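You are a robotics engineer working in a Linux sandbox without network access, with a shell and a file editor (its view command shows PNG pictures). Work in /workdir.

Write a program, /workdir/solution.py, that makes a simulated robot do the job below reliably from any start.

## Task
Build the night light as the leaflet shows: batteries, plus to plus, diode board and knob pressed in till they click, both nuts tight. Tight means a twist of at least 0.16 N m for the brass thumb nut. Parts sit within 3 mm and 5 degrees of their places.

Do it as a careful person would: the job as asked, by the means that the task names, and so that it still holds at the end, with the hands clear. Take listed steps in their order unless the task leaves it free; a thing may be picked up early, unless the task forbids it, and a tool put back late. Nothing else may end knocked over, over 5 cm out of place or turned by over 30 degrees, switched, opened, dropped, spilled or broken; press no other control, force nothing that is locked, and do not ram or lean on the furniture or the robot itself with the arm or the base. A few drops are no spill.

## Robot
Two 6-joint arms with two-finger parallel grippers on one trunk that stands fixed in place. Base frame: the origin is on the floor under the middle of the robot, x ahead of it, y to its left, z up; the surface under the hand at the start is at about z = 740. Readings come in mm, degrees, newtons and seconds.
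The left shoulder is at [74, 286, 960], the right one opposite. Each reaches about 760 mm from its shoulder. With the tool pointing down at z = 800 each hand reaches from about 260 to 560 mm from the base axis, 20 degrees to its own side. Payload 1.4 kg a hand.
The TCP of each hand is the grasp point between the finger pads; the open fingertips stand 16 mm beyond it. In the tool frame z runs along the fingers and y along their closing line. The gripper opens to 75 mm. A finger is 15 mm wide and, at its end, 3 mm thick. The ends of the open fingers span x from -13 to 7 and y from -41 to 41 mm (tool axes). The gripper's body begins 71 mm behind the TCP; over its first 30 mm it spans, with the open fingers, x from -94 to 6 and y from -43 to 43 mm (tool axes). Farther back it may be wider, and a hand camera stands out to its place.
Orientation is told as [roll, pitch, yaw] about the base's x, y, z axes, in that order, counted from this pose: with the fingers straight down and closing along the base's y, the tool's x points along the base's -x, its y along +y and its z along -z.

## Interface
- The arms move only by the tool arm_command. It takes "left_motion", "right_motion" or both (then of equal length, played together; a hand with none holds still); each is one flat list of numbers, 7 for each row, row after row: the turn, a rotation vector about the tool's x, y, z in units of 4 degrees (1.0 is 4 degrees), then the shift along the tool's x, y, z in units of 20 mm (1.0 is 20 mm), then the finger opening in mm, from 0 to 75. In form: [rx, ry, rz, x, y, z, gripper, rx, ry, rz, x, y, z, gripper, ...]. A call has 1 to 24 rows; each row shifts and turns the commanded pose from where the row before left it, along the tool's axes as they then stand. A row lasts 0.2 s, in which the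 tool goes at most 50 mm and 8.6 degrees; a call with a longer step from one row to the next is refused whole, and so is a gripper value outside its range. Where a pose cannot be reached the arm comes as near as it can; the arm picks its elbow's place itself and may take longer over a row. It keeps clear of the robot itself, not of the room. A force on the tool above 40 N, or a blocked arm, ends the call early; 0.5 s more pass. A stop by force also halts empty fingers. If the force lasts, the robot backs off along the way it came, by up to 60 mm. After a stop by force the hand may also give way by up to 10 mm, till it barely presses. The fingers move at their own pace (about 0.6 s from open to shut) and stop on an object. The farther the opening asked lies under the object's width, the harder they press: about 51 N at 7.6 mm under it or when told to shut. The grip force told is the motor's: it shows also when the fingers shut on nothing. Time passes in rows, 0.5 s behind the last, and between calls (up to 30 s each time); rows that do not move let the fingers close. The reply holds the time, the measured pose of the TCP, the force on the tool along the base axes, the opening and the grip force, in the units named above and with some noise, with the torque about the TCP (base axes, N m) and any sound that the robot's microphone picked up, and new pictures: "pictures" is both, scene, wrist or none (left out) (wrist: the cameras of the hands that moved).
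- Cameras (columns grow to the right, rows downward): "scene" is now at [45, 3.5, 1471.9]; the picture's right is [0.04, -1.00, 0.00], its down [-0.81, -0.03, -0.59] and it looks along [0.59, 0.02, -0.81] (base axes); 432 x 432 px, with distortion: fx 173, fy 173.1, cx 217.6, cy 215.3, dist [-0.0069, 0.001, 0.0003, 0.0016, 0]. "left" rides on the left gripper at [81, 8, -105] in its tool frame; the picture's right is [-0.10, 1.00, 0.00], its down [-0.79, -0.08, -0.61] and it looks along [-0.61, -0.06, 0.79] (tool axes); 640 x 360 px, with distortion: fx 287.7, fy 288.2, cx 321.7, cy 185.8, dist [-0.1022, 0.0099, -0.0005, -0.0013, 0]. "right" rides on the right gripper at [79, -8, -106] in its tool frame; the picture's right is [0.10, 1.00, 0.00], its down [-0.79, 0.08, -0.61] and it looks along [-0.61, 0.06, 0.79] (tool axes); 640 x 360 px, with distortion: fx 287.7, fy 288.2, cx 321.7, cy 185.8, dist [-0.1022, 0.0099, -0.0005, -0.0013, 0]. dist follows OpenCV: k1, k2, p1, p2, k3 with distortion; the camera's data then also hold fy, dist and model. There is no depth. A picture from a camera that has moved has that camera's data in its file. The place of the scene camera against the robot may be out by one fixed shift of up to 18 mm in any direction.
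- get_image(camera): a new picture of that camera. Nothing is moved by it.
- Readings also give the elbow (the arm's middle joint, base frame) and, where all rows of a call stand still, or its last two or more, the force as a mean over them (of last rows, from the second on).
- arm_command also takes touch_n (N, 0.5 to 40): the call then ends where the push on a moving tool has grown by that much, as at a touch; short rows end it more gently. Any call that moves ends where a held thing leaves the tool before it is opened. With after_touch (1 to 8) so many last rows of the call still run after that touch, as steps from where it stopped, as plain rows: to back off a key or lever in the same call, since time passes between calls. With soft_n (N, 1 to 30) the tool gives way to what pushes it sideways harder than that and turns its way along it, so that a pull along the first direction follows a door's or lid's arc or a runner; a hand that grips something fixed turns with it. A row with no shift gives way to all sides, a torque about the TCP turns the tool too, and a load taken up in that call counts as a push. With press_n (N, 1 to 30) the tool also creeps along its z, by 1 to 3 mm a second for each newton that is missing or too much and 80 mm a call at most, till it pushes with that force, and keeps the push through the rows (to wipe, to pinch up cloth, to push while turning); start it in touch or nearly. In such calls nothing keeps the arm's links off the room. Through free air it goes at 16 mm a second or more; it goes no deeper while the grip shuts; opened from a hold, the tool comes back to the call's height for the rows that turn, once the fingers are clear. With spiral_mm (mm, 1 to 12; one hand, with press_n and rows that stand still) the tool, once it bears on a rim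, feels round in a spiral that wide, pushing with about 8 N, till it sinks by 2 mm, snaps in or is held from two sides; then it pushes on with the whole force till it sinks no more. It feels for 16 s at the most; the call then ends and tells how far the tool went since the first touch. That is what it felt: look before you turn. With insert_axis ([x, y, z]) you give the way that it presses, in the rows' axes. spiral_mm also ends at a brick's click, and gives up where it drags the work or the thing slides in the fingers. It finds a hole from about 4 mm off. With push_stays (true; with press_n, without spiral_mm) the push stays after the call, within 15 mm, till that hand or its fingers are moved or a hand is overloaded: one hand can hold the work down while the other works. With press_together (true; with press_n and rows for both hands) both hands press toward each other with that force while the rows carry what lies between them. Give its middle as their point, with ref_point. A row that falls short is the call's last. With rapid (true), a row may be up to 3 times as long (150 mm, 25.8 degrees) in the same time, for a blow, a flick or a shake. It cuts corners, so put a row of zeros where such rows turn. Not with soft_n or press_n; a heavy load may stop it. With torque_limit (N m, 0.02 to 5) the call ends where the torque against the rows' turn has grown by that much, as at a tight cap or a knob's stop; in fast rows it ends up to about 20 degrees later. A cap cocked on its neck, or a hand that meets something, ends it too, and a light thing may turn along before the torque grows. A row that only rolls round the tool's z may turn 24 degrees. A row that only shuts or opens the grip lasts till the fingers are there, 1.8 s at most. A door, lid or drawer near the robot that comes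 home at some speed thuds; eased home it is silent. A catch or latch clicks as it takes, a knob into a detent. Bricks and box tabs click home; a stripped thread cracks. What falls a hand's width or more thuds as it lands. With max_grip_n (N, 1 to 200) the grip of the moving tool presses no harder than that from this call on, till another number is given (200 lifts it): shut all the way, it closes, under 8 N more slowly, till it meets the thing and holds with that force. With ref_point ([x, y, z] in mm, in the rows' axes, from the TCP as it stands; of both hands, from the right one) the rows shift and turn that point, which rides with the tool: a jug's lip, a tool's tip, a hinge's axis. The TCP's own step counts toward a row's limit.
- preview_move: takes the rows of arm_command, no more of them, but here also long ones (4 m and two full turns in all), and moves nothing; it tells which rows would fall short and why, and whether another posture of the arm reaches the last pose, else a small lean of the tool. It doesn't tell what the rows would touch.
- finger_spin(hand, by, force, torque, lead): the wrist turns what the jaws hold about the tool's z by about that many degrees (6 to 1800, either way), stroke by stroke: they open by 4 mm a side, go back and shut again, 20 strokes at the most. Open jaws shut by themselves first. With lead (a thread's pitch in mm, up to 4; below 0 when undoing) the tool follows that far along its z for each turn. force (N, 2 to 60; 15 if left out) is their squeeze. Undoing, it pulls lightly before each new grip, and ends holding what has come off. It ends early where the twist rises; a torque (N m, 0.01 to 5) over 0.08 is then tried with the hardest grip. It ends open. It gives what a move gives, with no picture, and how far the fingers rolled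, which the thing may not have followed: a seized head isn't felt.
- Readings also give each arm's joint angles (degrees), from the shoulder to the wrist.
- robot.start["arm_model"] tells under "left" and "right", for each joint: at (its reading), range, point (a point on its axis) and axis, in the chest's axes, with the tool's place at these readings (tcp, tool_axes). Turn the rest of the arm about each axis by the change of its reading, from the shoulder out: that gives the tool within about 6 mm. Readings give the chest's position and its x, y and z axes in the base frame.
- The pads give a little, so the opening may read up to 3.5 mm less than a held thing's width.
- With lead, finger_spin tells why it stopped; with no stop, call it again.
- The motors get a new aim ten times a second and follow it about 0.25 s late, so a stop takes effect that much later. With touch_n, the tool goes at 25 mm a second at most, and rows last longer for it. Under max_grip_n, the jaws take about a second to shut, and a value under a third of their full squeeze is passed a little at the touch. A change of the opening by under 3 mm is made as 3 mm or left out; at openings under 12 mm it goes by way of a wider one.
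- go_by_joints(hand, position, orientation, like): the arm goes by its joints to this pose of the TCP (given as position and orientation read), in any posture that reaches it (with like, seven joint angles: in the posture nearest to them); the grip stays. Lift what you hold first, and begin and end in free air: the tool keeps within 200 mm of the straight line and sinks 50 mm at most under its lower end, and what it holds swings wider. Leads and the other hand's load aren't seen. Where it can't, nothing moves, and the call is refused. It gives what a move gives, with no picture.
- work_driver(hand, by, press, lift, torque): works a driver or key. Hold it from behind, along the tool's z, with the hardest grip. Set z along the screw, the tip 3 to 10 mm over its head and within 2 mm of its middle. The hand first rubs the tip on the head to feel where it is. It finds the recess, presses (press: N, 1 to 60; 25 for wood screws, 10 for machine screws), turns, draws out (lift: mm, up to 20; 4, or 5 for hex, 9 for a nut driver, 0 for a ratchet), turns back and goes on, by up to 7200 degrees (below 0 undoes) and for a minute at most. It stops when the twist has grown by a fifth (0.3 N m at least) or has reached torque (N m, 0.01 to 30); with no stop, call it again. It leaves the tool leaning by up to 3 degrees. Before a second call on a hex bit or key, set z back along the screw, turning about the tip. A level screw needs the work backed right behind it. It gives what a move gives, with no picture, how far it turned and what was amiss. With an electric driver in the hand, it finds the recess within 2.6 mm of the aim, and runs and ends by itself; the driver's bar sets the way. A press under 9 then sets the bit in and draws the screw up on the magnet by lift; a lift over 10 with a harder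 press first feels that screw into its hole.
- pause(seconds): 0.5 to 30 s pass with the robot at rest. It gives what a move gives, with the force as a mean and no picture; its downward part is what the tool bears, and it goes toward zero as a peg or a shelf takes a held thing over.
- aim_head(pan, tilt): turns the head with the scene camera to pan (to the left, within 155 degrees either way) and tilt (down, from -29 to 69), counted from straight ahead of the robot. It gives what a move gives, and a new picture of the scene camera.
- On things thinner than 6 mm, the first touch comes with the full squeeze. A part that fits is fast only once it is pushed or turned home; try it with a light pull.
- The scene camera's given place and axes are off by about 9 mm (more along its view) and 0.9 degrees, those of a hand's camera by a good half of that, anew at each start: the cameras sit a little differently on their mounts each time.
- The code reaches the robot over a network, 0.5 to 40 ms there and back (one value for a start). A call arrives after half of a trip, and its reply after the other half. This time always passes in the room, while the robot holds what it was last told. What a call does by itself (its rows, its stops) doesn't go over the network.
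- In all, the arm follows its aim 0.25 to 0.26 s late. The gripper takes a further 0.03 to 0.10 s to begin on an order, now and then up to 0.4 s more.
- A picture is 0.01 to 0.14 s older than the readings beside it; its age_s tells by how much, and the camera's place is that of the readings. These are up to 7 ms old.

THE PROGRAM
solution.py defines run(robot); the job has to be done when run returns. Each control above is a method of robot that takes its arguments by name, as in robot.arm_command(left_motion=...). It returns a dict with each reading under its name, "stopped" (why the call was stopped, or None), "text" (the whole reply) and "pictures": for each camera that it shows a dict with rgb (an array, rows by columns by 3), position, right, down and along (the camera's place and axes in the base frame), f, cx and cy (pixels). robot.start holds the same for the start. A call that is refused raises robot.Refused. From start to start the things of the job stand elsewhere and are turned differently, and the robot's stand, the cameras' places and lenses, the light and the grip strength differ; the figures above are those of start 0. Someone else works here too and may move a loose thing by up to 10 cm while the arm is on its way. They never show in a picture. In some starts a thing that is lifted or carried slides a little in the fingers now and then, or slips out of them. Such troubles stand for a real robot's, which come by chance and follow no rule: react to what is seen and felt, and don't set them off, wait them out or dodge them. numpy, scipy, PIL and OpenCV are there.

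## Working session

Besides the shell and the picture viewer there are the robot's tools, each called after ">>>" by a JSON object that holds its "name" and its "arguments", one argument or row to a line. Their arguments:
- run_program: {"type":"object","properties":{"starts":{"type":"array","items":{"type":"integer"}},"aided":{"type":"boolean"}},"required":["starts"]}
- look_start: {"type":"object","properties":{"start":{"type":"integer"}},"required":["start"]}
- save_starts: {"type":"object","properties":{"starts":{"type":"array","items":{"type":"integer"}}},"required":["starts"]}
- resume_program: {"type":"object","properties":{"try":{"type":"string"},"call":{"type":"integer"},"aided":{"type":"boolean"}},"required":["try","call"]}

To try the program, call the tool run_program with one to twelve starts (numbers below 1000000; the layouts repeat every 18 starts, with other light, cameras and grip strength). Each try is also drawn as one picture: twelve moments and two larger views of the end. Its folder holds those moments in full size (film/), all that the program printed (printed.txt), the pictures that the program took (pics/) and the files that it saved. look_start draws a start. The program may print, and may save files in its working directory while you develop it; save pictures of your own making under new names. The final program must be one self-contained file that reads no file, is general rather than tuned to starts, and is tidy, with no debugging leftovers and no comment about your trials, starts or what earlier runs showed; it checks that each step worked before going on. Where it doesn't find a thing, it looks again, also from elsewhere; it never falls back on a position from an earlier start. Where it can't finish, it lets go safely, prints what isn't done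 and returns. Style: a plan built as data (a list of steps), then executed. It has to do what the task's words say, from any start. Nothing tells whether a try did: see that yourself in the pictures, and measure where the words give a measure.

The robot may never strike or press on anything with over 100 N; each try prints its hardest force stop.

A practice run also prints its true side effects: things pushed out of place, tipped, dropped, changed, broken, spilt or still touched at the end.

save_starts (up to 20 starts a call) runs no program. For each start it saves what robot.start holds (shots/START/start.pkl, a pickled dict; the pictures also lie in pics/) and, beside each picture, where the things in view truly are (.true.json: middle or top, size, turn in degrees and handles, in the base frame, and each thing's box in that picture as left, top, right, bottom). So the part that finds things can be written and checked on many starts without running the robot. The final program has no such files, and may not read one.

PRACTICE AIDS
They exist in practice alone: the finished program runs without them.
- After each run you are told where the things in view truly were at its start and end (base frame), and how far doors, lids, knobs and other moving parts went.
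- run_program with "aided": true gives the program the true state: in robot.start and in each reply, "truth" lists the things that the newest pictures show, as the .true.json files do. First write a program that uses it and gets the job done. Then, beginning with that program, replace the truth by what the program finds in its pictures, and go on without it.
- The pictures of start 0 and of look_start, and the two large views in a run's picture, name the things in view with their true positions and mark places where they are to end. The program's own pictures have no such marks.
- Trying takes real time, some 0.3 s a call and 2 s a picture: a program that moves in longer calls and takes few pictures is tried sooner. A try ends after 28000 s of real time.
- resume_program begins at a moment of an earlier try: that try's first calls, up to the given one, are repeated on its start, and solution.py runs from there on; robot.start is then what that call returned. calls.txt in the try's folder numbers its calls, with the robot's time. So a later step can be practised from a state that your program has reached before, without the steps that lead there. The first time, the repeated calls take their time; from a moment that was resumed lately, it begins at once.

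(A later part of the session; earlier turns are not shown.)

```bash
cd /workdir; cat src/m8_job.py src/z_debug.py
```

```text
# --------------------------------------------------------------- the bench

ON_TABLE = np.array([1, 1, 0.03, 0.01, 0.01, 0.5])
# Where the left hand looks over the table from: x, y, yaw and opening. The right one mirrors it.
OUTLOOKS = [(230, 430, 25, 75), (400, 480, 90, 32), (400, 400, 10, 8), (460, 300, 90, 8),
            (460, 300, -90, 8), (380, 110, -90, 8), (380, 120, -15, 8), (230, 130, -20, 8)]


class Bench:
    """The robot, what it believes about the things on the table, and its basic skills."""

    def __init__(self, robot):
        self.robot, self.belief = robot, Belief()
        self.arms = [Arm(robot, self.belief, side) for side in ("left", "right")]
        kinds = (BASE, *BOARDS, TOP, WALNUT_FRAME, WHITE_FRAME, *PANES, DIODE, BATTERY, BATTERY, NUT, NUT, KNOB)
        self.things = [Thing(self.belief, kind) for kind in kinds]
        self.base, self.board = self.all_of(BASE, PANE_BOARD)
        self.wall, self.table = Thing(self.belief, wall_kind(0, np.zeros((0, 2)))), None
        self.obstacles = [*self.things, self.wall]
        self.fitted, self.homes, self.tried = set(), {}, {thing: [] for thing in self.things}
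        self.drawn = np.zeros(3)

    def all_of(self, *kinds):
        return [thing for thing in self.things if thing.kind in kinds]

    def others(self, part):
        return [thing for thing in self.obstacles if thing is not part]

    def loose(self):
        """The things that still lie about."""
        return [thing for thing in self.things if thing.holder in (None, self.board)]

    # ---- looking

    def view(self, arm):
        if not arm.reply.get("pictures", {}).get(arm.side):
            arm.reply["pictures"] = self.robot.get_image(camera=arm.side)["pictures"]
        return View(arm, arm.reply["pictures"][arm.side], self.things)

    def search(self, wanted, outlooks):
        """Looks for things from some outlooks, each a free arm with a tool pose and an opening."""
        search = Search(self.belief, self.things)
        for arm, T, opening in outlooks:
            if not arm.load and arm.room(T) > 0:
                self.travel(arm, T, grip=opening, picture=True)
                view = self.view(arm)
                if opening > 28:
                    view.track(Fingers(arm))
                    view.draw_mask()
                search.add(view)
        search.find_all(wanted, self.arms)

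    def overviews(self, aside):
        """Outlooks over the whole table, or others near them."""
        return [(arm, at(x - 20 * aside, arm.sign * (y - 35 * aside), 950 - 10 * aside, arm.sign * (yaw + 20 * aside)) @ DOWN, opening)
                for arm in self.arms for x, y, yaw, opening in OUTLOOKS]

    def close_views(self, thing):
        """Outlooks on the place where a thing was last."""
        target, outlooks = np.r_[thing.position[:2], TABLE_Z], []
        for arm in sorted(self.arms, key=lambda arm: np.linalg.norm(target - shoulder(arm.sign))):
            poses = [] if arm.load or len(outlooks) > 2 else [self.gaze(arm, target, 290, turn) for turn in (-75, -25, 25, 75)]
            outlooks += [(arm, T, 8) for T in poses if T is not None]
        return outlooks

    def locate(self, wanted):
        """Looks for those of the things that are not known: first where they were, then everywhere."""
        for aside in (None, 0, 1):
            missing = [thing for thing in wanted if not thing.known]
            if missing and aside is not None:
                self.search(missing, self.overviews(aside))
            elif len(missing) == 1 and missing[0].position.any():
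                self.search(missing, self.close_views(missing[0]))

    def measure_table(self):
        """The table is taken to end where the things on it end; the leaflet stands behind them."""
        corners = np.concatenate([moved(thing.pose, thing.kind.corners) for thing in self.loose() if thing.known])[:, :2]
        self.table = self.table or (np.maximum(corners.min(0), (STAND_FRONT + 10, -np.inf)), corners.max(0))
        self.wall.kind = wall_kind(self.table[1][0], corners)
        self.wall.put(at(z=TABLE_Z), np.zeros(6))

    def look_at_part(self, arm, part):
        """Updates a part that is about to be taken. The pane board guides the hand to its panes and to what they hide."""
        view, before = self.view(arm), part.position
        panes = [pane for pane in self.all_of(*PANES) if pane.holder is self.board]
        screened = part.kind.spins is not None and any(
            hidden(before[None] + 7 * UP, arm.camera[:3, 3], pane.pose, pane.kind.solids, 10).any() for pane in panes)
        if screened or part in panes:
            if view.track(self.board, ON_TABLE * 6) is False:
                raise Trouble("the pane board is not where it was", self.board)
            seen = view.track(part, None if screened else (0.2, 4, 0.2, 2, 0.1, 0.5), part.pose, 0.45, not screened)
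        else:
            seen = view.track(part, (8, 8, 2, 3, 3, 5))
        if not seen and not screened:
            raise Trouble(f"the {part.name} is not where it was", part)
        if np.linalg.norm(before - part.position) > 15:
            raise Trouble(f"the {part.name} has been moved")

    def look_at_base(self, arm):
        """Updates the base, the parts on it and the part in the hand."""
        view = self.view(arm)
        if self.base is not arm.load and view.track(self.base, ON_TABLE * 8) is False:
            raise Trouble("the base is not where it was", self.base)
        for diode in self.all_of(DIODE):
            if diode.holder is self.base and diode.known:
                view.track(diode, least=0.7)
        if arm.load:
            self.look_at_load(arm, view)

    def look_at_load(self, arm, view, first=False):
        part, tip = arm.load, arm.pose @ pose(TIP)
        if part.kind in PANES:
            # Seen edge on, a pane would not betray a slip, so its pose is worked out afresh each time.
            part.put(arm.pose @ arm.taken, (1.5, 0.25, 0.8, 0.5, 1.5, 0.5), arm, tip)
            view.track(part, least=0.4)
        elif view.track(part, (3, 0.3, 4, 0, 0, 0) if part.kind.spins == 2 else (5, 0.5, 5, 2, 8, 2), tip, 0.4, not first) is False:
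            raise Trouble(f"the {part.name} does not sit in the hand as it should")
        if not arm.holds():
            raise Trouble(f"the {part.name} has left the hand")

    # ---- moving

    def travel(self, arm, goal, **options):
        """Goes to a tool pose through free air, with the other hand out of the way."""
        for other in self.arms:
            if other is not arm and not other.parked:
                self.park(other)
        if arm.room(goal) < 0:
            raise Trouble(f"the {arm.side} arm does not reach that far")
        arm.parked = False
        arm.anchor()
        arm.follow(route(arm, arm.joints_for(goal), self.obstacles), **options)

    def park(self, arm):
        arm.anchor()
        arm.follow(route(arm, arm.joints_for(at(270, arm.sign * 420, 950, arm.sign * 30) @ DOWN), self.obstacles))
        arm.parked = True

    def gaze(self, arm, target, distance, turn=0):
        """A tool pose from which the camera sees a point from about so far, or None."""
        outward = target - shoulder(arm.sign)
        heading = np.arctan2(outward[1], outward[0]) / RAD
        for lean, swing in itertools.product((0, 12, 24, 36), (0, 25, -25)):
            T = rz(heading) @ ry(-lean) @ rz(turn + swing) @ DOWN
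            T = shifted(T, target - moved(T @ arm.eye, unit((0, -0.3, 1)) * distance))
            if arm.room(T) > 5 and clearance(T, hand_spheres(75), self.obstacles)[0] > 20:
                return T
        return None

    def spots(self, part):
        """Poses in which a part could be laid down with room around it."""
        kind, others = part.kind, [thing for thing in self.others(part) if thing.holder is not part]
        low, high = self.table[0] + (0 if part is self.base else 12), self.table[1]
        spots = np.array([at(x, y, TABLE_Z - kind.low[2], yaw) for x in np.arange(low[0] + kind.high[1] + 1, 540, 25)
                          for y in range(-450, 451, 25) for yaw in range(0, 360, 60 if kind.spins == 2 else 30)])
        corners = kind.corners @ spots[:, :2, :3].transpose(0, 2, 1) + spots[:, None, :2, 3]
        spots = spots[((corners > low) & (corners < high)).all((1, 2))]
        spheres = load_spheres(kind.solids[:1] if part is self.base else kind.solids, np.eye(4), 25)
        spots = spots[clearance(spots, spheres, others, table=False) > 18]
        if part.kind in LAYERS:
            board = self.all_of(FRAME_BOARD)[0]
            rails = np.array([board.pose @ at(0, y, RAIL_TOP, yaw) for y in range(-90, 91, 10) for yaw in (0, 180)])
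            spots = np.r_[spots, rails[clearance(rails, spheres, [t for t in others if t is not board], table=False) > 14]]
        return spots

    # ---- taking and leaving

    def steer(self, arm, points, targets, joints, tolerance, tries=8):
        """Nudges the wrist till points of the tool lie over their targets, both given as functions. Counts the nudges."""
        for count in range(tries + 1):
            change, miss = arm.correction(points(), targets(), joints)
            if miss < tolerance or count == tries:
                note(f"    steer {count} miss {miss:.2f} {change}")  # dbg
                return count
            arm.nudge(change * (0, 0, 0, 1, 1, 1))

    def grip(self, part, move, force):
        """Goes to a part and shuts the fingers on it."""
        arm, grasp = move.arm, move.grasp

        def above(distance):
            return part.pose @ approach([grasp], distance)[0]
        opening = min(grasp.width + 2 * move.gap, 75)
        self.tried[part].append(move)
        self.homes.setdefault(part, part.pose)
        self.travel(arm, above(45 if arm.room(above(45)) > 3 else 28), grip=max(opening, 45), picture=True)
        for distance in (18, 0):
            arm.way_out = part.pose[:3, :3] @ grasp.away
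            self.look_at_part(arm, part)
            if distance == 0:
                tip = moved(grasp.tool, [TIP])
                self.steer(arm, lambda: moved(arm.pose, [TIP]), lambda: moved(part.pose, tip + grasp.away * distance_to(arm, part, grasp)),
                           (3, 4), 0.35 * move.gap, 3)
            arm.glide(above(distance), step=6, grip=opening, picture=distance > 0)
        for _ in range(2):
            if abs(distance_to(arm, part, grasp)) > 1.2:
                arm.glide(above(0))
        note("    grasp err", to_twist(inverse(above(0)) @ arm.pose))  # dbg
        arm.shut(force)
        arm.grasp = grasp
        if not arm.holds():
            raise Trouble(f"the fingers have not closed on the {part.name}", part)

    def take(self, part, move):
        """Grips a part and lifts it."""
        arm = move.arm
        self.grip(part, move, 200)
        slotted, low = part.holder is self.board, arm.pose
        self.attach(arm, part, move.grasp)
        arm.glide(shifted(low, arm.way_out * 26), step=4 if slotted else 7, picture=True)
        arm.way_out = UP
        if slotted and self.view(arm).track(self.board, ON_TABLE * 3) is False:
            arm.glide(low, step=4)
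            self.let_go(arm, part.pose, ON_TABLE, self.board)
            raise Trouble(f"the board has come up with the {part.name}", self.board)
        self.look_at_load(arm, self.view(arm), first=True)
        note("    in hand", to_twist(part.local @ move.grasp.square), arm.opening, arm.reply[arm.side + "_ft_force"])  # dbg

    def draw_board(self, pane, move):
        """Draws the board nearer by a pane. Lifted by a leaning hand, the pane would jam in its slot."""
        arm = move.arm
        self.grip(pane, move, 20)
        start, wanted = arm.pose, DRAW - self.drawn
        arm.glide(shifted(start, wanted), step=4, learn=False)
        lag = wanted - (arm.pose - start)[:3, 3]
        arm.glide(shifted(start, wanted + lag * (0.8, 0, 0)), step=4, learn=False)
        drawn = (arm.pose - start)[:3, 3] * (1, 0, 0)
        self.drawn += drawn
        self.board.put(shifted(self.board.pose, drawn), ON_TABLE * 3)
        arm.play([arm.resting()] * 2)
        arm.set_grip(24)
        arm.back_out()
        self.board.forget()
        self.locate([self.board])

    def attach(self, arm, part, grasp):
        """The pads centre the part and square it up; along the pads it stays as it lay."""
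        tip = pose(TIP)
        slip = to_twist(inverse(arm.pose @ tip) @ part.pose @ grasp.tool @ tip)
        round_one = part.kind.spins == 2
        held = arm.pose @ tip @ from_twist(slip * (1, 0, 1, 0.3, 1, 0)) @ inverse(grasp.square @ tip)
        sigma = (0.8, 0.35, 0.6) + ((0.5, 0.5, 0.1) if round_one else (1.2 + abs(grasp.lean) / 3, 1.2, 0.7))
        part.put(held, sigma, arm, arm.pose @ tip)
        arm.load, arm.taken = part, part.local

    def tool_for(self, arm, goal, height=0.0):
        return shifted(goal, UP * height) @ inverse(arm.load.local)

    def let_go(self, arm, place, sigma, holder=None, gap=4.0):
        """Opens the fingers and draws back from a part that now stands at the given place."""
        part, grasp = arm.load, arm.grasp
        arm.play([arm.resting()] * 2)
        arm.set_grip(grasp.width + 2 * gap)
        arm.load = None
        part.put(place, sigma, holder)
        away = place[:3, :3] @ grasp.away
        arm.glide(shifted(arm.pose, away * 26), step=7, picture=True)

    def lay_down(self, arm, goal):
        """Sets the held part down on the table."""
        part = arm.load
        self.travel(arm, self.tool_for(arm, goal, 22), picture=True)
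        self.look_at_load(arm, self.view(arm))
        arm.glide(self.tool_for(arm, goal, 6), step=6)
        arm.glide(self.tool_for(arm, goal, -4), step=4, learn=False)
        place = at(*part.position[:2], goal[2, 3], yaw_of(part.pose))
        self.let_go(arm, place, ON_TABLE * 2 + (0, 0, 0.3, 0, 0, 0), gap=6)
        if not self.view(arm).track(part, ON_TABLE * 8):
            raise Trouble(f"the {part.name} does not lie where it was put", part)

    def put_aside(self, arm):
        """Lays the held part down nearby; a pane goes back into its holder."""
        part, grasp = arm.load, arm.grasp
        if part.kind in PANES:
            return self.lay_down(arm, self.homes[part])
        spots = self.spots(part)
        costs = reach_costs(arm, spots, [grasp], True)[:, 0] + np.linalg.norm(spots[:, :3, 3] - part.position, axis=1) / 100
        for n in costs.argsort():
            if np.isfinite(costs[n]) and crowding(spots[n], [grasp], True, 5, self.others(part))[0] < 1:
                return self.lay_down(arm, spots[n])
        raise Trouble(f"there is no room for the {part.name}")

    def free(self, arm):
        """After a mishap, gets a hand clear of what it touches and checks that it still has its load."""
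        if arm.load and not arm.holds():
            arm.load.forget()
            arm.load = None
        if not arm.load and not arm.grip:
            arm.set_grip(arm.opening + 8)
        if not arm.parked:
            arm.back_out()

    def planner(self, part):
        return Planner(self.arms, part, self.obstacles, self.tried[part])

    def carry(self, part, goals, lift=28):
        """Takes a part in a grip that serves one of the goals, by way of other spots if need be."""
        for _ in range(3):
            move = self.planner(part).plan(goals(), lift, lambda: self.spots(part))
            note(f"  {part.name}: {move.arm.side} cost {move.cost:.1f} final {move.final} gap {move.gap} tool {to_twist(move.grasp.tool @ DOWN)} goal {to_twist(move.goal)}")  # dbg
            if part.kind in PANES and not move.final:
                self.draw_board(part, move)
            else:
                self.take(part, move)
                if move.final:
                    return move
                self.lay_down(move.arm, move.goal)
            self.tried[part].pop()
        raise Trouble(f"the {part.name} cannot be brought within reach")

    def offset(self, part, place):
        """How far a part is from its place on the base, in the base's axes."""
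        local = inverse(self.base.pose) @ part.pose
        return local[:3, 3] - place[:3, 3]


def distance_to(arm, part, grasp):
    """How far the fingertips still are from a grasp, along its way in."""
    return (moved(inverse(part.pose) @ arm.pose, TIP) - moved(grasp.tool, TIP)) @ grasp.away


# ---- development only
import pickle as _pickle, traceback as _tb, re as _re, sys as _sys
np.set_printoptions(precision=2, suppress=True, linewidth=200)
CALLS = [0]
_notes = open('notes.txt', 'w')
def note(*a): print(*a, file=_notes, flush=True)
_FULL = {'base': 'night light base', 'white frame': 'white acrylic frame', 'top plate': 'slotted top plate', 'knob': 'dimmer knob', 'battery': 'blue battery', 'nut': 'brass thumb nut', 'orange pane': 'orange acrylic pane', 'green pane': 'green acrylic pane', 'blue pane': 'blue acrylic pane'}
def truth(b, a, part):
    if not b.robot.truth: return ''
    if not a.reply.get('pictures'): a.play([a.command], picture=True)
    T = b.robot.truth
    c = [t for t in T if t['name'] == _FULL.get(part.name, part.name)]; B = b.robot.true_base
    if not c or B is None: return ''
    t = min(c, key=lambda t: np.linalg.norm(np.array(t['centre']) - part.position))
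    return f"TRUE {moved(inverse(at(*B['centre'][:2], 743, B['yaw'])), t['centre'])} yaw {wrapped(t['yaw'] - B['yaw'])} tilt {t['tilt']} base {B['centre']} {B['yaw']}"
def sounds(a): return [l for l in a.reply['text'].split('\n') if not _re.match(r'(left|right|time|chest|head)', l)]
SNAPS = {}
def snapshot(b, left):
    who = [None, *b.arms, *b.things]; ix = lambda x: [i for i, w in enumerate(who) if w is x][0]
    arms = [{k: (ix(v) if k == 'load' else v and dict(vars(v)) if k == 'grasp' else {a: c for a, c in v.items() if a != 'pictures'} if k == 'reply' else v) for k, v in vars(a).items() if k not in ('robot', 'belief')} for a in b.arms]
    SNAPS[b.robot.n] = _pickle.dumps(dict(P=b.belief.P, arms=arms, left=left, table=b.table, fitted=[ix(t) for t in b.fitted], homes={ix(t): T for t, T in getattr(b, 'homes', {}).items()},
        stage=STAGES.index(b.base.kind), things=[(ix(t.holder), t.local, t.known) for t in b.things]))
def restore(robot, start, blob):
    S = _pickle.loads(blob); own, robot.start = robot.start, start; b = Bench(robot); robot.start = own; who = [None, *b.arms, *b.things]
    b.belief.P[:] = S['P']; b.table = S['table']; b.fitted = {who[i] for i in S['fitted']}; b.homes = {who[i]: T for i, T in S['homes'].items()}; b.base.kind = STAGES[S['stage']]
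    for a, d in zip(b.arms, S['arms']):
        vars(a).update(d); a.load = who[d['load']]
        if d['grasp']: a.grasp = Grasp.__new__(Grasp); vars(a.grasp).update(d['grasp'])
    for t, (h, T, k) in zip(b.things, S['things']): t.holder, t.local, t.known = who[h], T, k
    for t in b.all_of(*PANES):
        if t.holder is None and t.known: t.put(t.pose, IN_SLOT, b.board)
    if b.table: b.measure_table()
    return b, S['left']
def unpack(r): return dict(r, pictures={k: dict(p, rgb=cv2.imdecode(np.frombuffer(p['rgb'], np.uint8), 1)) for k, p in r['pictures'].items()})
class Recorder:
    def __init__(s, robot):
        s._r, s.start, s.Refused, s.log, s.truth, s.n, s.first, s.true_base = robot, robot.start, robot.Refused, [], [], 0, 0, None
        s._note('start', {}, robot.start)
    def _note(s, name, kw, r):
        c = {k: v for k, v in r.items() if k != 'pictures'}
        c['pictures'] = {k: dict(p, rgb=cv2.imencode('.png', p['rgb'], [cv2.IMWRITE_PNG_COMPRESSION, 1])[1].tobytes()) for k, p in (r.get('pictures') or {}).items()}
        s.log.append((name, kw, c)); s.n = CALLS[0] = len(s.log) - 1
        if r.get('truth'):
            s.truth = r['truth']; s.true_base = ([t for t in s.truth if t['name'] == 'night light base'] or [s.true_base])[0]
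    def __getattr__(s, name):
        def call(**kw):
            try: r = getattr(s._r, name)(**kw)
            except s.Refused as e:
                s.log.append((name, kw, str(e))); s.n += 1; raise
            s._note(name, kw, r); return r
        return call
import time as _time
_run = run
RESUME, START = None, [None]
def resumed(rec):
    path, call, count = RESUME
    START[0], snaps = _pickle.load(open(path, 'rb'))
    bench, left = restore(rec, unpack(START[0]), snaps[call]); steps = list(PLAN)[-left:]
    while steps and count and execute(bench, steps): steps.pop(0); count -= 1
    snapshot(bench, len(steps))
    if count: withdraw(bench)
def run(robot):
    rec = Recorder(robot)
    try: resumed(rec) if RESUME else _run(rec)
    except Exception: note(_tb.format_exc()); print('EXC', _tb.format_exc()[-300:])
    finally: note('cpu', _time.process_time()); _pickle.dump(rec.log, open('log.pkl', 'wb')); _pickle.dump((START[0] or rec.log[0][2], SNAPS), open('snaps.pkl', 'wb'))
```

```bash
cd /workdir; cat src/m9_plan.py
```

```text
# ----------------------------------------------------------------- seating

THREAD, TIGHT = 6.5, 0.22
AIMS = np.array([(0, 0), (0, 0), (1, 0), (-1, 0), (0, 1), (0, -1), (2, 0), (-2, 0), (0, 0)])


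class Seat:
    """Where a part belongs on the base.

    It may be turned by any of the turns. It meets its guides at the given points of its own, drop
    millimetres above its place. It is on them once it has sunk by the catch, no more than play aside.
    After a miss the aim is shifted by strides along and across the base.
    """

    def __init__(self, place, turns, drop, guides, catch=3.0, play=4.0, strides=(0.8, 0.7)):
        self.places, self.guides = np.array([place @ rz(turn) for turn in turns]), np.array(guides, float)
        self.drop, self.catch, self.play, self.aims = drop, catch, play, AIMS * strides


class Landing:
    """Brings the part in a hand down to one of the places of its seat."""

    def __init__(self, bench, arm, seat, place):
        self.bench, self.arm, self.part, self.seat, self.place = bench, arm, arm.load, seat, place

    @property
    def goal(self):
        return self.bench.base.pose @ self.place

    @property
    def gap(self):
        """How far the part is above the tops of its guides."""
        return self.bench.offset(self.part, self.place)[2] - self.seat.drop

    @property
    def centred(self):
        return np.linalg.norm(self.bench.offset(self.part, self.place)[:2]) < self.seat.play

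    @property
    def lever(self):
        """How far the part sinks for each degree of the shoulder."""
        return RAD * (np.linalg.norm((self.part.position - shoulder(self.arm.sign))[:2]) - 20)

    def guides(self):
        return moved(self.part.pose, self.seat.guides)

    def look(self):
        """Looks again after the part has borne on the base."""
        self.bench.base.loosen(ON_TABLE * 0.3)
        self.arm.strain(0.15)
        self.bench.look_at_base(self.arm)

    def land(self, finish):
        """Sets the part onto its guides, aiming anew till finish has got it home from there."""
        bench, arm = self.bench, self.arm
        bench.travel(arm, bench.tool_for(arm, self.goal, self.seat.drop + 18), picture=True)
        bench.look_at_base(arm)
        arm.heard, failures = "", 0
        for aim in self.seat.aims:
            self.hover(aim)
            self.sink()
            note("    landed", aim, bench.offset(self.part, self.place), self.gap, truth(bench, arm, self.part))  # dbg
            if "snap" in arm.heard or self.gap < -self.seat.catch and self.centred:
                if finish():
                    return
                failures += 1
            arm.glide(shifted(arm.pose, UP * max(9, 8 - self.gap)), step=5, learn=False)
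            if failures == 3:
                break
            arm.anchor()
        raise Trouble(f"the {self.part.name} does not find its way into its place")

    def hover(self, aim):
        """Holds the part where the shoulder alone would swing it onto its guides, or by the aim beside them."""
        bench, arm, joints = self.bench, self.arm, (1, 3, 4, 5)

        def targets():
            return moved(bench.base.pose @ at(*aim, self.seat.drop) @ self.place, self.seat.guides)
        for count in range(4):
            for _ in range(3):
                if 2.5 < self.gap < 8 and arm.correction(self.guides(), targets(), joints)[1] < 3.5:
                    break
                touching = arm.reaching(bench.tool_for(arm, self.goal, self.seat.drop))
                arm.glide(arm.chain(touching - (0, 5 / self.lever, 0, 0, 0, 0))[0], step=5)
            bench.look_at_base(arm)
            if not bench.steer(arm, self.guides, targets, joints, 0.5 if count else 0.3, 5):
                break
        note("    hover", bench.offset(self.part, self.place), self.gap, arm.motors.round(), arm.droop)  # dbg

    def sink(self):
        """Lets the shoulder down till the part bears on something, and works it in if it has not sunk."""
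        arm = self.arm
        sink = np.array([0, arm.friction[1] + (self.gap + max(self.seat.catch, 1) + 3) / self.lever, 0, 0, 0, 0])
        arm.play([arm.resting() + sink * share for share in (0.6, 0.75, 0.9, 1, 1)])
        note("    sunk", self.bench.offset(self.part, self.place), self.gap, arm.reply[arm.side + "_ft_force"])  # dbg
        if self.gap > -self.seat.catch - 0.5:
            self.rub(3, 3.0 if self.part.kind in PANES else 2.4)
            note("    rubbed", self.bench.offset(self.part, self.place), self.gap, arm.reply[arm.side + "_ft_force"])  # dbg
        self.look()

    def rub(self, force, size):
        """Bears down and works the wrist round in a spiral, out to size times its friction."""
        arm, angles = self.arm, np.arange(15) * np.pi / 3
        middle = arm.resting() + arm.bearing(arm.joints, self.guides().mean(0), -UP * force) + arm.friction * (0, 1, 0, 0, 0, 0)
        ways = np.c_[np.zeros((15, 3)), np.cos(angles), np.sin(angles), np.cos(1.5 * angles)]
        arm.play([middle, *(middle + arm.friction * ways * np.linspace(1.3, size, 15)[:, None]), middle, middle])

    def lower(self):
        """Slides the part down its guides. Tells whether it has got to its place."""
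        bench, arm = self.bench, self.arm
        for count in range(5):
            height = self.gap + self.seat.drop
            if height < 1.5:
                break
            if count > 2:
                self.rub(6, 2)
            else:
                arm.glide(bench.tool_for(arm, self.goal, max(height - 22, -3)), step=4, learn=False)
            note("    lowered", bench.offset(self.part, self.place), arm.reply[arm.side + "_ft_force"])  # dbg
        self.look()
        misses = self.guides() - moved(self.goal, self.seat.guides)
        note("    down", misses.ravel())  # dbg
        return (abs(misses) < (4.5, 4.5, 9)).all() and misses[:, 2].mean() < 4.5

    def press(self):
        """Bears down on the part with growing force. Tells whether it has clicked."""
        arm = self.arm
        for force in (4, 8, 12, 17, 22, 27, 31):
            push = arm.bearing(arm.joints, self.goal[:3, 3], -UP * force)
            end = arm.resting() + push + arm.friction * np.clip(push / 1.5, -1, 1) * (0, 1, 0, 0, 0, 0)
            with contextlib.suppress(Trouble):
                arm.play([*np.linspace(arm.command, end, 4)[1:], end])
            note("    press", force, arm.reply[arm.side + "_ft_force"], arm.pose[:3, 3], sounds(arm))  # dbg
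            if "snap" in arm.heard or arm.reply["stopped"] or np.linalg.norm(arm.reply[arm.side + "_ft_force"]) > 34:
                break
        arm.play(np.linspace(arm.command, arm.resting(), 3)[1:])
        arm.strain(0.25)
        self.bench.base.loosen(ON_TABLE * 0.7)
        return "snap" in arm.heard

    def leave(self, gap=4.0):
        """Lets go of the seated part and looks at it."""
        bench, arm, part = self.bench, self.arm, self.part
        bench.fitted.add(part)
        if part.kind in LAYERS:
            bench.base.kind = STAGES[LAYERS.index(part.kind) + 1]
        bench.let_go(arm, self.goal, (0.4, 0.4, 0.4, 0.4, 0.3, 0.3), bench.base, gap)
        part.known = part.kind not in LAYERS
        bench.base.loosen(ON_TABLE * 0.5)
        bench.look_at_base(arm)
        if part.known:
            bench.view(arm).track(part, (4, 2, 6, 5, 8, 3), self.goal)
        note("  left", bench.offset(part, self.place), tilt_of(part.local), truth(bench, arm, part))  # dbg


class Spindle:
    """One hand's strokes about a post. A nut goes down as the yaw falls."""

    def __init__(self, bench, arm, nut, seat):
        self.bench, self.arm, self.nut, self.place = bench, arm, nut, seat.places[0]
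        (self.start,), (self.span,) = sweeps(arm, self.axis[None], bench.others(nut))

    @property
    def axis(self):
        return self.bench.base.pose @ self.place

    @property
    def height(self):
        return self.bench.offset(self.nut, self.place)[2]

    @property
    def yaw(self):
        middle = self.start - self.span / 2
        return middle + wrapped(yaw_of(inverse(self.axis) @ self.arm.pose @ DOWN) - middle)

    def swing(self, goal, height, force, step, **options):
        """Turns the hand about the post, bearing down with a force."""
        arm, yaws = self.arm, np.linspace(self.yaw, goal, int(abs(goal - self.yaw) / step) + 2)[1:]
        tools = nut_tool(self.axis, yaws, height)
        if arm.load:
            tools = tools @ pose(moved(inverse(nut_tool(np.eye(4), 0)), (0, 0, 0)) - self.nut.local[:3, 3])
        path = arm.reaching(tools)
        arm.follow(path, np.array([arm.bearing(q, self.axis[:3, 3], -UP * force) for q in path]), False, rapid=True, **options)

    def takes_thread(self, landing):
        """Gives the held nut a first stroke, a look and a light pull. Tells whether it stays on."""
        arm = self.arm
        self.swing(self.start - self.span, THREAD - 0.5, 2.5, 12, picture=True)
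        landing.look()
        centred, before = landing.centred, arm.pose[2, 3]
        note("    turned", self.bench.offset(self.nut, self.place), self.span, truth(self.bench, arm, self.nut))  # dbg
        arm.play([arm.resting() + arm.bearing(arm.joints, self.axis[:3, 3], UP * 3.5) - arm.friction * (0, 1, 0, 0, 0, 0)] * 3)
        note("    pull", arm.pose[2, 3] - before)  # dbg
        if centred and arm.pose[2, 3] - before < 3:
            return True
        self.swing(self.start, THREAD + 10, 0, 12)
        return False

    def stroke(self, torque):
        """Goes back with open fingers, grips the nut and turns it. Tells whether the torque was reached."""
        arm, height = self.arm, self.height
        arm.play([arm.resting()] * 2, grip=42)
        arm.anchor()
        self.swing(self.start, max(height, 0), 0, 22, picture=True)
        self.bench.base.loosen(ON_TABLE * 0.4)
        self.bench.look_at_base(arm)
        arm.shut(200)
        if abs(arm.opening - 23) > 3:
            raise Trouble("the nut is not on its post", self.nut)
        before = self.yaw
        try:
            self.swing(self.start - self.span, max(height, 0) - 0.3, 1, 16 if height > 1 else 10, torque_limit=torque)
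        except Trouble:
            if "torque" not in (arm.reply["stopped"] or ""):
                raise
        self.nut.local = shifted(self.place, UP * (height - (before - self.yaw) / 360))
        note(f"    stroke {before - self.yaw:.0f} h {height:.1f} {bool(arm.reply['stopped'])}", to_twist(inverse(self.axis) @ arm.pose @ DOWN)[:3], arm.reply[arm.side + "_ft_force"], arm.reply[arm.side + "_torque"], arm.opening, arm.reply[arm.side + "_grip_force"], sounds(arm))  # dbg
        return bool(arm.reply["stopped"])


# ------------------------------------------------------------------- steps

MOVING_COST = 9.0


def fetch(bench, part, seat):
    """Takes a part in a grip that serves its seat. Gives the landing that is to follow."""
    def goals():
        return bench.base.pose @ seat.places
    if part.holder in bench.arms:
        arm = part.holder
        costs = reach_costs(arm, goals(), [arm.grasp], True, seat.drop + 18)[:, 0]
        if arm.grasp.exact and np.isfinite(costs.min()):
            return Landing(bench, arm, seat, seat.places[costs.argmin()])
        bench.put_aside(arm)
    move = bench.carry(part, goals, seat.drop + 18)
    return Landing(bench, move.arm, seat, seat.places[abs(goals() - move.goal).sum((1, 2)).argmin()])


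def stack(bench, part, seat):
    """Lowers a part over its posts or into its slot."""
    landing = fetch(bench, part, seat)
    landing.land(landing.lower)
    landing.leave()


def click_in(bench, part, seat):
    """Presses a part into its place till it clicks."""
    landing = fetch(bench, part, seat)
    landing.land(landing.press)
    landing.leave(2 if part.kind is BATTERY else 4)


def start_nut(bench, nut, seat):
    """Sets a nut onto its post and turns it into the thread."""
    landing = fetch(bench, nut, seat)
    spindle = Spindle(bench, landing.arm, nut, seat)
    landing.place = spindle.place @ rz(yaw_of(inverse(spindle.axis) @ nut_tool(spindle.axis, spindle.start) @ nut.local))
    landing.land(lambda: spindle.takes_thread(landing))
    nut.put(shifted(spindle.axis, UP * THREAD), np.full(6, 0.01), bench.base)
    landing.arm.load = None
    return spindle


def return_to_nut(bench, nut, seat):
    """Brings open fingers round a nut that is on its post already."""
    spindle = max((Spindle(bench, arm, nut, seat) for arm in bench.arms), key=lambda spindle: spindle.span)
    arm, height = spindle.arm, max(spindle.height, 0)
    bench.travel(arm, nut_tool(spindle.axis, spindle.start, height + 25), grip=42, picture=True)
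    bench.look_at_base(arm)
    arm.glide(nut_tool(spindle.axis, spindle.start, height), step=6)
    return spindle


def screw_on(bench, nut, seat):
    """Turns a nut down its post till two strokes in a row have met the torque."""
    spindle = (return_to_nut if nut.holder is bench.base else start_nut)(bench, nut, seat)
    arm, stops = spindle.arm, 0
    while stops < 2:
        if spindle.height < -4:
            raise Trouble("the nut does not get tight")
        stops = stops + 1 if spindle.stroke(TIGHT if spindle.height > -1.5 else 0.18) else 0
    arm.set_grip(42)
    if spindle.height > 2:
        raise Trouble("the nut jams on its way")
    nut.local = spindle.place
    bench.fitted.add(nut)
    arm.glide(shifted(arm.pose, UP * 26), step=7, learn=False, picture=True)
    bench.look_at_base(arm)
    note("  left", truth(bench, arm, nut))  # dbg


def choose_station(bench, steps):
    """The pose of the base that serves the steps ahead best, or None if it is as good where it stands."""
    base = bench.base
    stations = np.r_[base.pose[None], bench.spots(base)]
    moving = bench.planner(base).estimate(stations) + MOVING_COST
    moving[0] = 0
    standing = [pane for pane in bench.all_of(*PANES) if pane.known]
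    cramped = np.maximum(30 - clearance(stations, np.array([(x, 0, 70, 75) for x in (-POST_X, 0, POST_X)]), standing, False), 0) / 15
    ahead = 0
    for step in reversed(steps):
        part = step.part(bench)
        if part.known and part in bench.loose():
            planner, places = bench.planner(part), step.seat.places[:1 if part.kind is NUT else None:3 if part.kind is KNOB else 1]
            costs = np.min([planner.estimate(stations @ place, step.seat.drop + 18) for place in places], 0)
            here = ahead + np.minimum(costs, 60) + cramped
            note(f"    station {part.name} now {costs[0]:.1f} best {costs.min():.1f}")  # dbg
            ahead = here if step is steps[0] or step.kind in PANES[1:] else np.minimum(here, here.min() + MOVING_COST + 4)
    best = np.argmin(moving + ahead)
    note(f"  station {len(stations)} {to_twist(stations[best])} {(moving + ahead)[[0, best]]}")  # dbg
    return stations[best] if best else None


def bring_base_within_reach(bench, steps):
    station = choose_station(bench, steps)
    if station is not None:
        move = bench.carry(bench.base, lambda: station[None])
        bench.lay_down(move.arm, station)
        bench.tried[bench.base].pop()


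# -------------------------------------------------------------------- plan

class Step(NamedTuple):
    text: str
    action: Callable
    kind: Kind
    number: int
    seat: Seat

    def part(self, bench):
        return bench.all_of(self.kind)[self.number]


def seat_of_battery(y):
    return Seat(at(CLIP_X, y, CLIP_FLOOR + 7), (0,), 10.3, [(-25, 0, -7), (25, 0, -7)], 1)


def seat_of_layer(count, turns, top=POST_TOP):
    return Seat(at(z=DECK + count * LAYER), turns, top - DECK - count * LAYER, [(-POST_X, 0, 0), (POST_X, 0, 0)], top - POST_TOP + 3)


def seat_of_nut(x):
    return Seat(at(x, 0, DECK + 3 * LAYER), range(0, 360, 30), POST_TOP - DECK - 3 * LAYER, [(0, 0, 0)], -2, 1.8)


def seat_of_pane(y):
    return Seat(at(SLOT_X, y, DECK + 3 * LAYER - 18), (0,), 18, [(-39, 0, 0), (39, 0, 0)], strides=(1.5, 0.6))


PLAN = [
    Step("first battery, plus to plus", click_in, BATTERY, 0, seat_of_battery(CLIP_Y)),
    Step("second battery, plus to plus", click_in, BATTERY, 1, seat_of_battery(-CLIP_Y)),
    Step("diode board", click_in, DIODE, 0, Seat(at(SLOT_X, 0, DECK), (0, 180), 8.5, [(-35, 0, 0), (35, 0, 0)], 2)),
    Step("walnut frame", stack, WALNUT_FRAME, 0, seat_of_layer(0, (0, 180))),
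    Step("white frame", stack, WHITE_FRAME, 0, seat_of_layer(1, (0, 180))),
    Step("top plate", stack, TOP, 0, seat_of_layer(2, (0,), SHAFT_TOP)),
    Step("first nut", screw_on, NUT, 0, seat_of_nut(POST_X)),
    Step("second nut", screw_on, NUT, 1, seat_of_nut(-POST_X)),
    Step("knob", click_in, KNOB, 0, Seat(at(SHAFT_X, 0, 45.5), range(0, 360, 30), 9.5, [(0, 0, 0)])),
    Step("orange pane", stack, ORANGE_PANE, 0, seat_of_pane(-SLOT_PITCH)),
    Step("green pane", stack, GREEN_PANE, 0, seat_of_pane(0)),
    Step("blue pane", stack, BLUE_PANE, 0, seat_of_pane(SLOT_PITCH)),
]
TRIES = 7


def recover(bench, trouble, thorough):
    """Gets the hands clear after a mishap, and finds again what may have moved."""
    for arm in bench.arms:
        bench.free(arm)
    lost = getattr(trouble, "lost", None)
    if lost:
        lost.forget()
    for arm in bench.arms:
        if arm.load and arm.load.kind not in PANES and (lost is not bench.base or thorough):
            bench.locate([bench.base])
            bench.put_aside(arm)
    if thorough:
        for thing in bench.loose():
            thing.forget()
        bench.locate(bench.loose())


def execute(bench, steps):
    """Does the first of the steps, trying anew after mishaps. Tells whether it is done."""
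    step, trouble, missing = steps[0], None, False
    part = step.part(bench)
    for count in range(TRIES):
        try:
            note(f"== {step.text} try {count} call {bench.robot.n} t {max(arm.reply['time_s'] for arm in bench.arms):.0f}")  # dbg
            snapshot(bench, len(steps))  # dbg
            if trouble:
                recover(bench, trouble, thorough=missing or count % 3 == 0)
            if part in bench.fitted:
                return True
            if bench.table is None:
                bench.locate(bench.loose())
            bench.locate([bench.base, bench.board, part])
            missed_before, missing = missing, not (bench.base.known and part.known)
            if missing and missed_before:
                break
            if missing:
                raise Trouble(f"the {part.name if bench.base.known else 'base'} is nowhere to be seen")
            bench.measure_table()
            if step.kind not in PANES[1:] and not any(arm.load for arm in bench.arms):
                bring_base_within_reach(bench, steps)
            step.action(bench, part, step.seat)
            return True
        except (Trouble, bench.robot.Refused) as mishap:
            trouble = mishap
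            print(f"{step.text}: {trouble}")
            note(f"TROUBLE call {bench.robot.n}: {trouble}")  # dbg
    return part in bench.fitted


def withdraw(bench):
    """Lays down whatever is still held and takes the hands away."""
    for arm in bench.arms:
        for action in (bench.free, bench.put_aside, bench.park):
            with contextlib.suppress(Trouble, bench.robot.Refused):
                if arm.load if action == bench.put_aside else not arm.parked:
                    action(arm)


def run(robot):
    bench, steps = Bench(robot), list(PLAN)
    while steps and execute(bench, steps):
        steps.pop(0)
    withdraw(bench)
    print("Not done: " + "; ".join(step.text for step in steps) if steps else "The night light is built.")
```

```bash
cd /workdir; cat src/m7_search.py
```

```text
# --------------------------------------------------------------- searching

SEARCH_X, SEARCH_Y, CELL, TILE = np.arange(0, 900, 2.0), np.arange(-840, 840, 2.0), 2.0, 60
PANE_SLOTS = [at(x, y, 6) for x in (-66, 62) for y in (20, 95)]
IN_SLOT = np.array([0.5, 0.5, 0.3, 0.4, 0.4, 0.3])
BOARDS = [PANE_BOARD, FRAME_BOARD]
FLAT_KINDS = STAGES + BOARDS
MISTAKEN_TURNS = {**dict.fromkeys(STAGES, (0, 180)), PANE_BOARD: (0, 90, 180, 270), FRAME_BOARD: (0, 90)}


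def edge_maps(view, height, colours, pool):
    """For each colour and each of 16 outward directions, how well the top view shows such an edge."""
    grid = np.stack(np.meshgrid(SEARCH_X, SEARCH_Y, [height], indexing="ij"), -1)[:, :, 0]
    eye, pixels = view.source.camera[:3, 3], view.pixels(grid)
    seen = (sample(view.free, pixels) > 0) & view.shows(pixels) & (np.linalg.norm(grid - eye, axis=2) < 1.7 * (eye[2] - height))
    top, maps = sample(view.smooth, pixels), []
    for colour in colours:
        slopes = [cv2.Sobel(top @ colour.astype(np.float32), cv2.CV_32F, dx, 1 - dx, scale=1 / 8) for dx in (0, 1)]
        for angle in np.arange(16) * np.pi / 8:
            c, s = np.float32(np.cos(angle)), np.float32(np.sin(angle))
            fall = np.maximum(-c * slopes[0] - s * slopes[1] - abs(c * slopes[1] - s * slopes[0]), 0)
            fall = cv2.dilate(fall / (fall + 5) * seen, np.ones((2 * pool + 1,) * 2))
            maps.append(np.where(seen, fall, np.float32(0.25))[::pool, ::pool])
    return np.array(maps), seen[::pool, ::pool]


def sightings(view, kind, level):
    """Scores and poses at which a kind of thing, lying flat on a level, matches the picture."""
    size = np.linalg.norm(kind.high[:2])
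    pool = 1 + (size > 80) + (size > 150)
    cell, height, eye = CELL * pool, level + min(kind.high[2] - kind.low[2], 16) / 2, view.source.camera[:3, 3]
    colours = np.unique(np.concatenate([kind.edges(np.array([x, 0, 300])) for x in (-300, 300)])[:, 9:], axis=0)
    maps, seen = edge_maps(view, height, colours, pool)
    pad = int(size / cell) + 12
    maps, found = np.pad(maps, ((0, 0), (pad, pad + TILE), (pad, pad + TILE)), constant_values=0.25), []
    near = cv2.dilate(seen.astype(np.uint8), np.ones((pad // 2,) * 2))
    for i, j in itertools.product(range(int(160 / cell), int(760 / cell), TILE), range(0, seen.shape[1], TILE)):
        if not near[i:i + TILE, j:j + TILE].any():
            continue
        corner = np.array([SEARCH_X[0] + i * cell, SEARCH_Y[0] + j * cell])
        middle, yaws, scores = corner + TILE * cell / 2, range(0, 1 if kind.spins == 2 else 360, 4 if size > 40 else 10), []
        for yaw in yaws:
            T = at(*middle, level - kind.low[2], yaw)
            edges = kind.edges(moved(inverse(T), eye))
            edges = edges[np.linspace(0, len(edges) - 1, 70).astype(int)]
            points, outward = moved(T, edges[:, :3]), edges[:, 6:9] @ T[:3, :3].T
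            points = eye + (points - eye) * ((height - eye[2]) / (points[:, 2:] - eye[2]))
            cells = ((points[:, :2] - middle) / cell).round().astype(int).clip(-pad, pad) + (pad + i, pad + j)
            layers = 16 * (edges[:, 9:] @ colours.T).argmax(1) + np.round(np.arctan2(outward[:, 1], outward[:, 0]) * 8 / np.pi) % 16
            scores.append(sum(maps[k, a:a + TILE, b:b + TILE] for k, (a, b) in zip(layers.astype(int), cells)) / len(edges))
        best, turns = np.max(scores, 0), np.argmax(scores, 0)
        for a, b in np.argwhere((best == cv2.dilate(best, np.ones((11, 11)))) & (best > 0.36)):
            found.append((best[a, b], at(*(corner + cell * np.array([a, b])), level - kind.low[2], yaws[turns[a, b]])))
    return [(score, T) for score, T in found if kind.spins != 2 or brassy(view, T) == (kind is NUT)]


def brassy(view, T):
    """Whether a round part at T has the colour of brass."""
    colours = sample(view.smooth, view.pixels(moved(T, flat_edges(circle(6.5), 9, DARK)[None, :, :3])))
    return np.median(colours @ (0.4, 0, -1)) > 10


def underside(kind):
    """Points of a kind of thing on which it may rest."""
    if kind.spins == 2:
        points = circle(kind.high[0])[0]
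    else:
        spans = [[np.linspace(a, b, int((b - a) / 3) + 2) for a, b in zip(low[:2], high[:2])]
                 for low, high in kind.solids if low[2] == kind.low[2]]
        points = np.array([p for span in spans for p in itertools.product(*span)])
    return np.c_[points * (1, 0.1 if kind.spins == 0 else 1), np.full(len(points), kind.low[2])]


def heights(points, things):
    """The height of the table, or of the things on it, under points."""
    out = np.full(len(points), TABLE_Z)
    for thing in things:
        if thing.known:
            local = moved(inverse(thing.pose), points)[:, None, :2]
            solids = thing.kind.solids
            inside = ((local > solids[:, 0, :2]) & (local < solids[:, 1, :2])).all(2)
            out = np.maximum(out, np.where(inside, solids[:, 1, 2] + thing.position[2], 0).max(1))
    return out


def rests(kind, T, supports):
    """The poses in which a thing may have come to rest at about T, each with its errors."""
    middle, points = (kind.low + kind.high) / 2, underside(kind)
    centre = moved(T, middle)
    flat = at(*centre[:2], heights(centre[None], [] if kind in FLAT_KINDS else supports)[0] - kind.low[2], yaw_of(T))
    if kind in FLAT_KINDS:
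        return [(flat, (5, 5, 0.1, 0.05, 0.05, 3))]
    floor, planes, found = heights(moved(flat, points), supports), [], []
    if kind not in LAYERS:
        planes, found = [np.array([0, 0, flat[2, 3] + kind.low[2]])], [(flat, (4, 4, 0.3, 0.2, 0.2, 3))]
    for lean in ((0, 0), (3, 0), (-3, 0), (0, 3), (0, -3)):
        plane = linprog((*lean, 1), -np.c_[points[:, :2], np.ones(len(points))], -floor,
                        bounds=[(-0.8, 0.8), (0, 0) if kind.spins == 0 else (-0.8, 0.8), (None, None)]).x
        if all(abs((plane - other) * (1, 1, 0.03)).max() > 0.05 for other in planes):
            planes.append(plane)
    for slope_x, slope_y, height in planes:
        rest = flat @ ry(-np.arctan(slope_x) / RAD) @ rx(np.arctan(slope_y) / RAD)
        rest[:3, 3] = np.r_[centre[:2] - rest[:2, :3] @ middle, height - kind.low[2]]
        loose = min(0.2 + tilt_of(rest) / 8, 1)
        found.append((rest, (4, 4, 0.3 + 1.5 * loose, 0.2 + 4 * loose, 0.2 + 4 * loose, 3)))
    return found


class Search:
    """Finds things in a series of pictures."""

    def __init__(self, belief, things):
        self.belief, self.things, self.shots, self.matches = belief, things, [], {}
        self.board = next(thing for thing in things if thing.kind is PANE_BOARD)

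    def add(self, view):
        self.shots.append((view, view.source.reply, view.source.lag))

    def find_all(self, wanted, arms):
        """Looks for several things, and leaves the arms' models at their present readings."""
        lags = [arm.lag for arm in arms]
        for thing in wanted:
            thing.forget()
        for thing in wanted:
            self.find(thing)
        for arm, lag in zip(arms, lags):
            arm.take_reading(arm.reply)
            arm.lag = lag

    def recall(self, index):
        """Puts the arm's model back to where a picture was taken."""
        view, reply, lag = self.shots[index]
        view.source.take_reading(reply)
        view.source.lag = lag
        return view

    def guesses(self, kind):
        """The best matches, grouped by their places, each with the picture that it comes from."""
        level = TABLE_Z + (0 if kind in FLAT_KINDS else 11 if kind in LAYERS else 4)
        for index in range(len(self.shots)):
            if (kind, index) not in self.matches:
                self.matches[kind, index] = [(score, T, index) for score, T in sightings(self.recall(index), kind, level)]
        matches = [match for index in range(len(self.shots)) for match in self.matches[kind, index]]
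        known = [thing for thing in self.things if thing.known and thing.holder is None]
        boards = [thing for thing in known if thing.kind in BOARDS]
        taken = [thing for thing in known if kind in FLAT_KINDS or thing not in boards and thing.kind not in PANES]
        rear, groups = max([board.position[0] + 220 for board in boards], default=np.inf), []
        for match in sorted(matches, key=lambda match: -match[0])[:300]:
            place = match[1][:3, 3]
            near = [group for group in groups if np.linalg.norm(group[0][1][:3, 3] - place) < 8 + np.linalg.norm(kind.high[:2]) / 8]
            if near:
                near[0].append(match)
            elif place[0] < rear and heights(place[None], taken)[0] == TABLE_Z:
                groups.append([match])
        return sorted(groups, key=lambda group: -group[0][0] - 0.2 * sum(max(match[0] - 0.5, 0) for match in group))

    def suppose(self, thing, T, sigma, first=None, sighted=None):
        """Puts a thing at T, or where it was sighted in one picture, and follows it through the pictures.

        Gives the number of edge samples that match, and the number of those that do not.
        """
        thing.put(T, sigma, self.board if thing.kind in PANES else None)
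        if first is not None:
            view = self.recall(first)
            thing.loosen((40, 40, 0, 0, 0, 8) if thing.kind in FLAT_KINDS else (20, 20, 3, 6, 6, 8))
            relative = inverse(view.source.camera) @ sighted
            sight = np.r_[inverse(relative)[:3, 3] / 6, np.zeros(6)]
            near = 2 + np.linalg.norm(thing.kind.high[:2]) / 50
            doubt = np.diag(np.r_[near, near, near, 90, 90, 4, 99, 99, 99] ** 2) + np.outer(sight, sight)
            view.accept(thing, Fit(relative, view.source.lens.copy(), np.linalg.inv(doubt), np.zeros(9), 0, 0, 0))
        tally, shown = np.zeros(2), [self.recall(index).prominence(thing) for index in range(len(self.shots))]
        for count, index in enumerate(sorted(np.flatnonzero(shown), key=lambda index: (index != first, -shown[index]))):
            view = self.recall(index)
            found = view.fit(thing)
            if found and found.surprise < 5 and found.share > 0.5:
                view.accept(thing, found)
                tally += found.count, found.count / found.share - found.count
            elif found:
                tally[1] += found.count / max(found.share, 0.1)
            if count > 1 and tally[1] > 2 * tally[0]:
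                break
        return tally

    def weigh(self, thing, options):
        """For each option of suppose: the tally, the option and the pose that it leads to."""
        outcomes = []
        for option in options:
            with self.belief.supposing():
                outcomes.append((self.suppose(thing, *option), option, thing.pose))
            note(f"      try {to_twist(option[0])} -> {to_twist(outcomes[-1][2])} {outcomes[-1][0]}")  # dbg
        return outcomes

    def candidates(self, thing):
        """Outcomes for ever more of the places where a thing may be."""
        kind, boards = thing.kind, [other for other in self.things if other.kind in BOARDS]
        if kind in PANES:
            taken = [other.position for other in self.things if other.known and other.kind in PANES]
            places = [self.board.pose @ slot for slot in PANE_SLOTS if self.board.known]
            yield self.weigh(thing, [(T, IN_SLOT) for T in places if all(np.linalg.norm(T[:3, 3] - p) > 20 for p in taken)])
            return
        groups, turns = self.guesses(kind), MISTAKEN_TURNS.get(kind, (0,))
        for place, rank in sorted(itertools.product(range(5), range(3)), key=lambda pair: pair[0] + 1.5 * pair[1]):
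            for _, T, index in groups[place][rank:rank + 1] if place < len(groups) else []:
                sighted = self.weigh(thing, [(*rest, index, T @ rz(turn)) for turn in turns for rest in rests(kind, T @ rz(turn), boards)[:2]])
                tally, _, T = max(sighted, key=merit)
                if tally[0] > tally[1]:
                    rested = self.weigh(thing, [rest for turn in turns for rest in rests(kind, T @ rz(turn), boards)])
                    uneven = np.ptp(heights(moved(T, underside(kind) * 1.3), boards)) > 0
                    yield rested + [(tally * (0.95, 1), *rest) for tally, *rest in sighted if uneven]

    def find(self, thing):
        """Looks for a thing in all pictures; it is known afterwards if it is there."""
        best = np.zeros(2), None, None
        for outcomes in self.candidates(thing):
            best = max([best, *outcomes], key=merit)
            if best[0][0] > 3.5 * best[0][1] + 60:
                break
        if best[0][0] > 1.8 * best[0][1] + 15:
            self.suppose(thing, *best[1])
        note(f"  found {thing.name} {thing.known} {to_twist(thing.pose)} {best[0]}")  # dbg
        self.tally = best[0]  # dbg


def merit(outcome):
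    return outcome[0] @ (1, -1)
```

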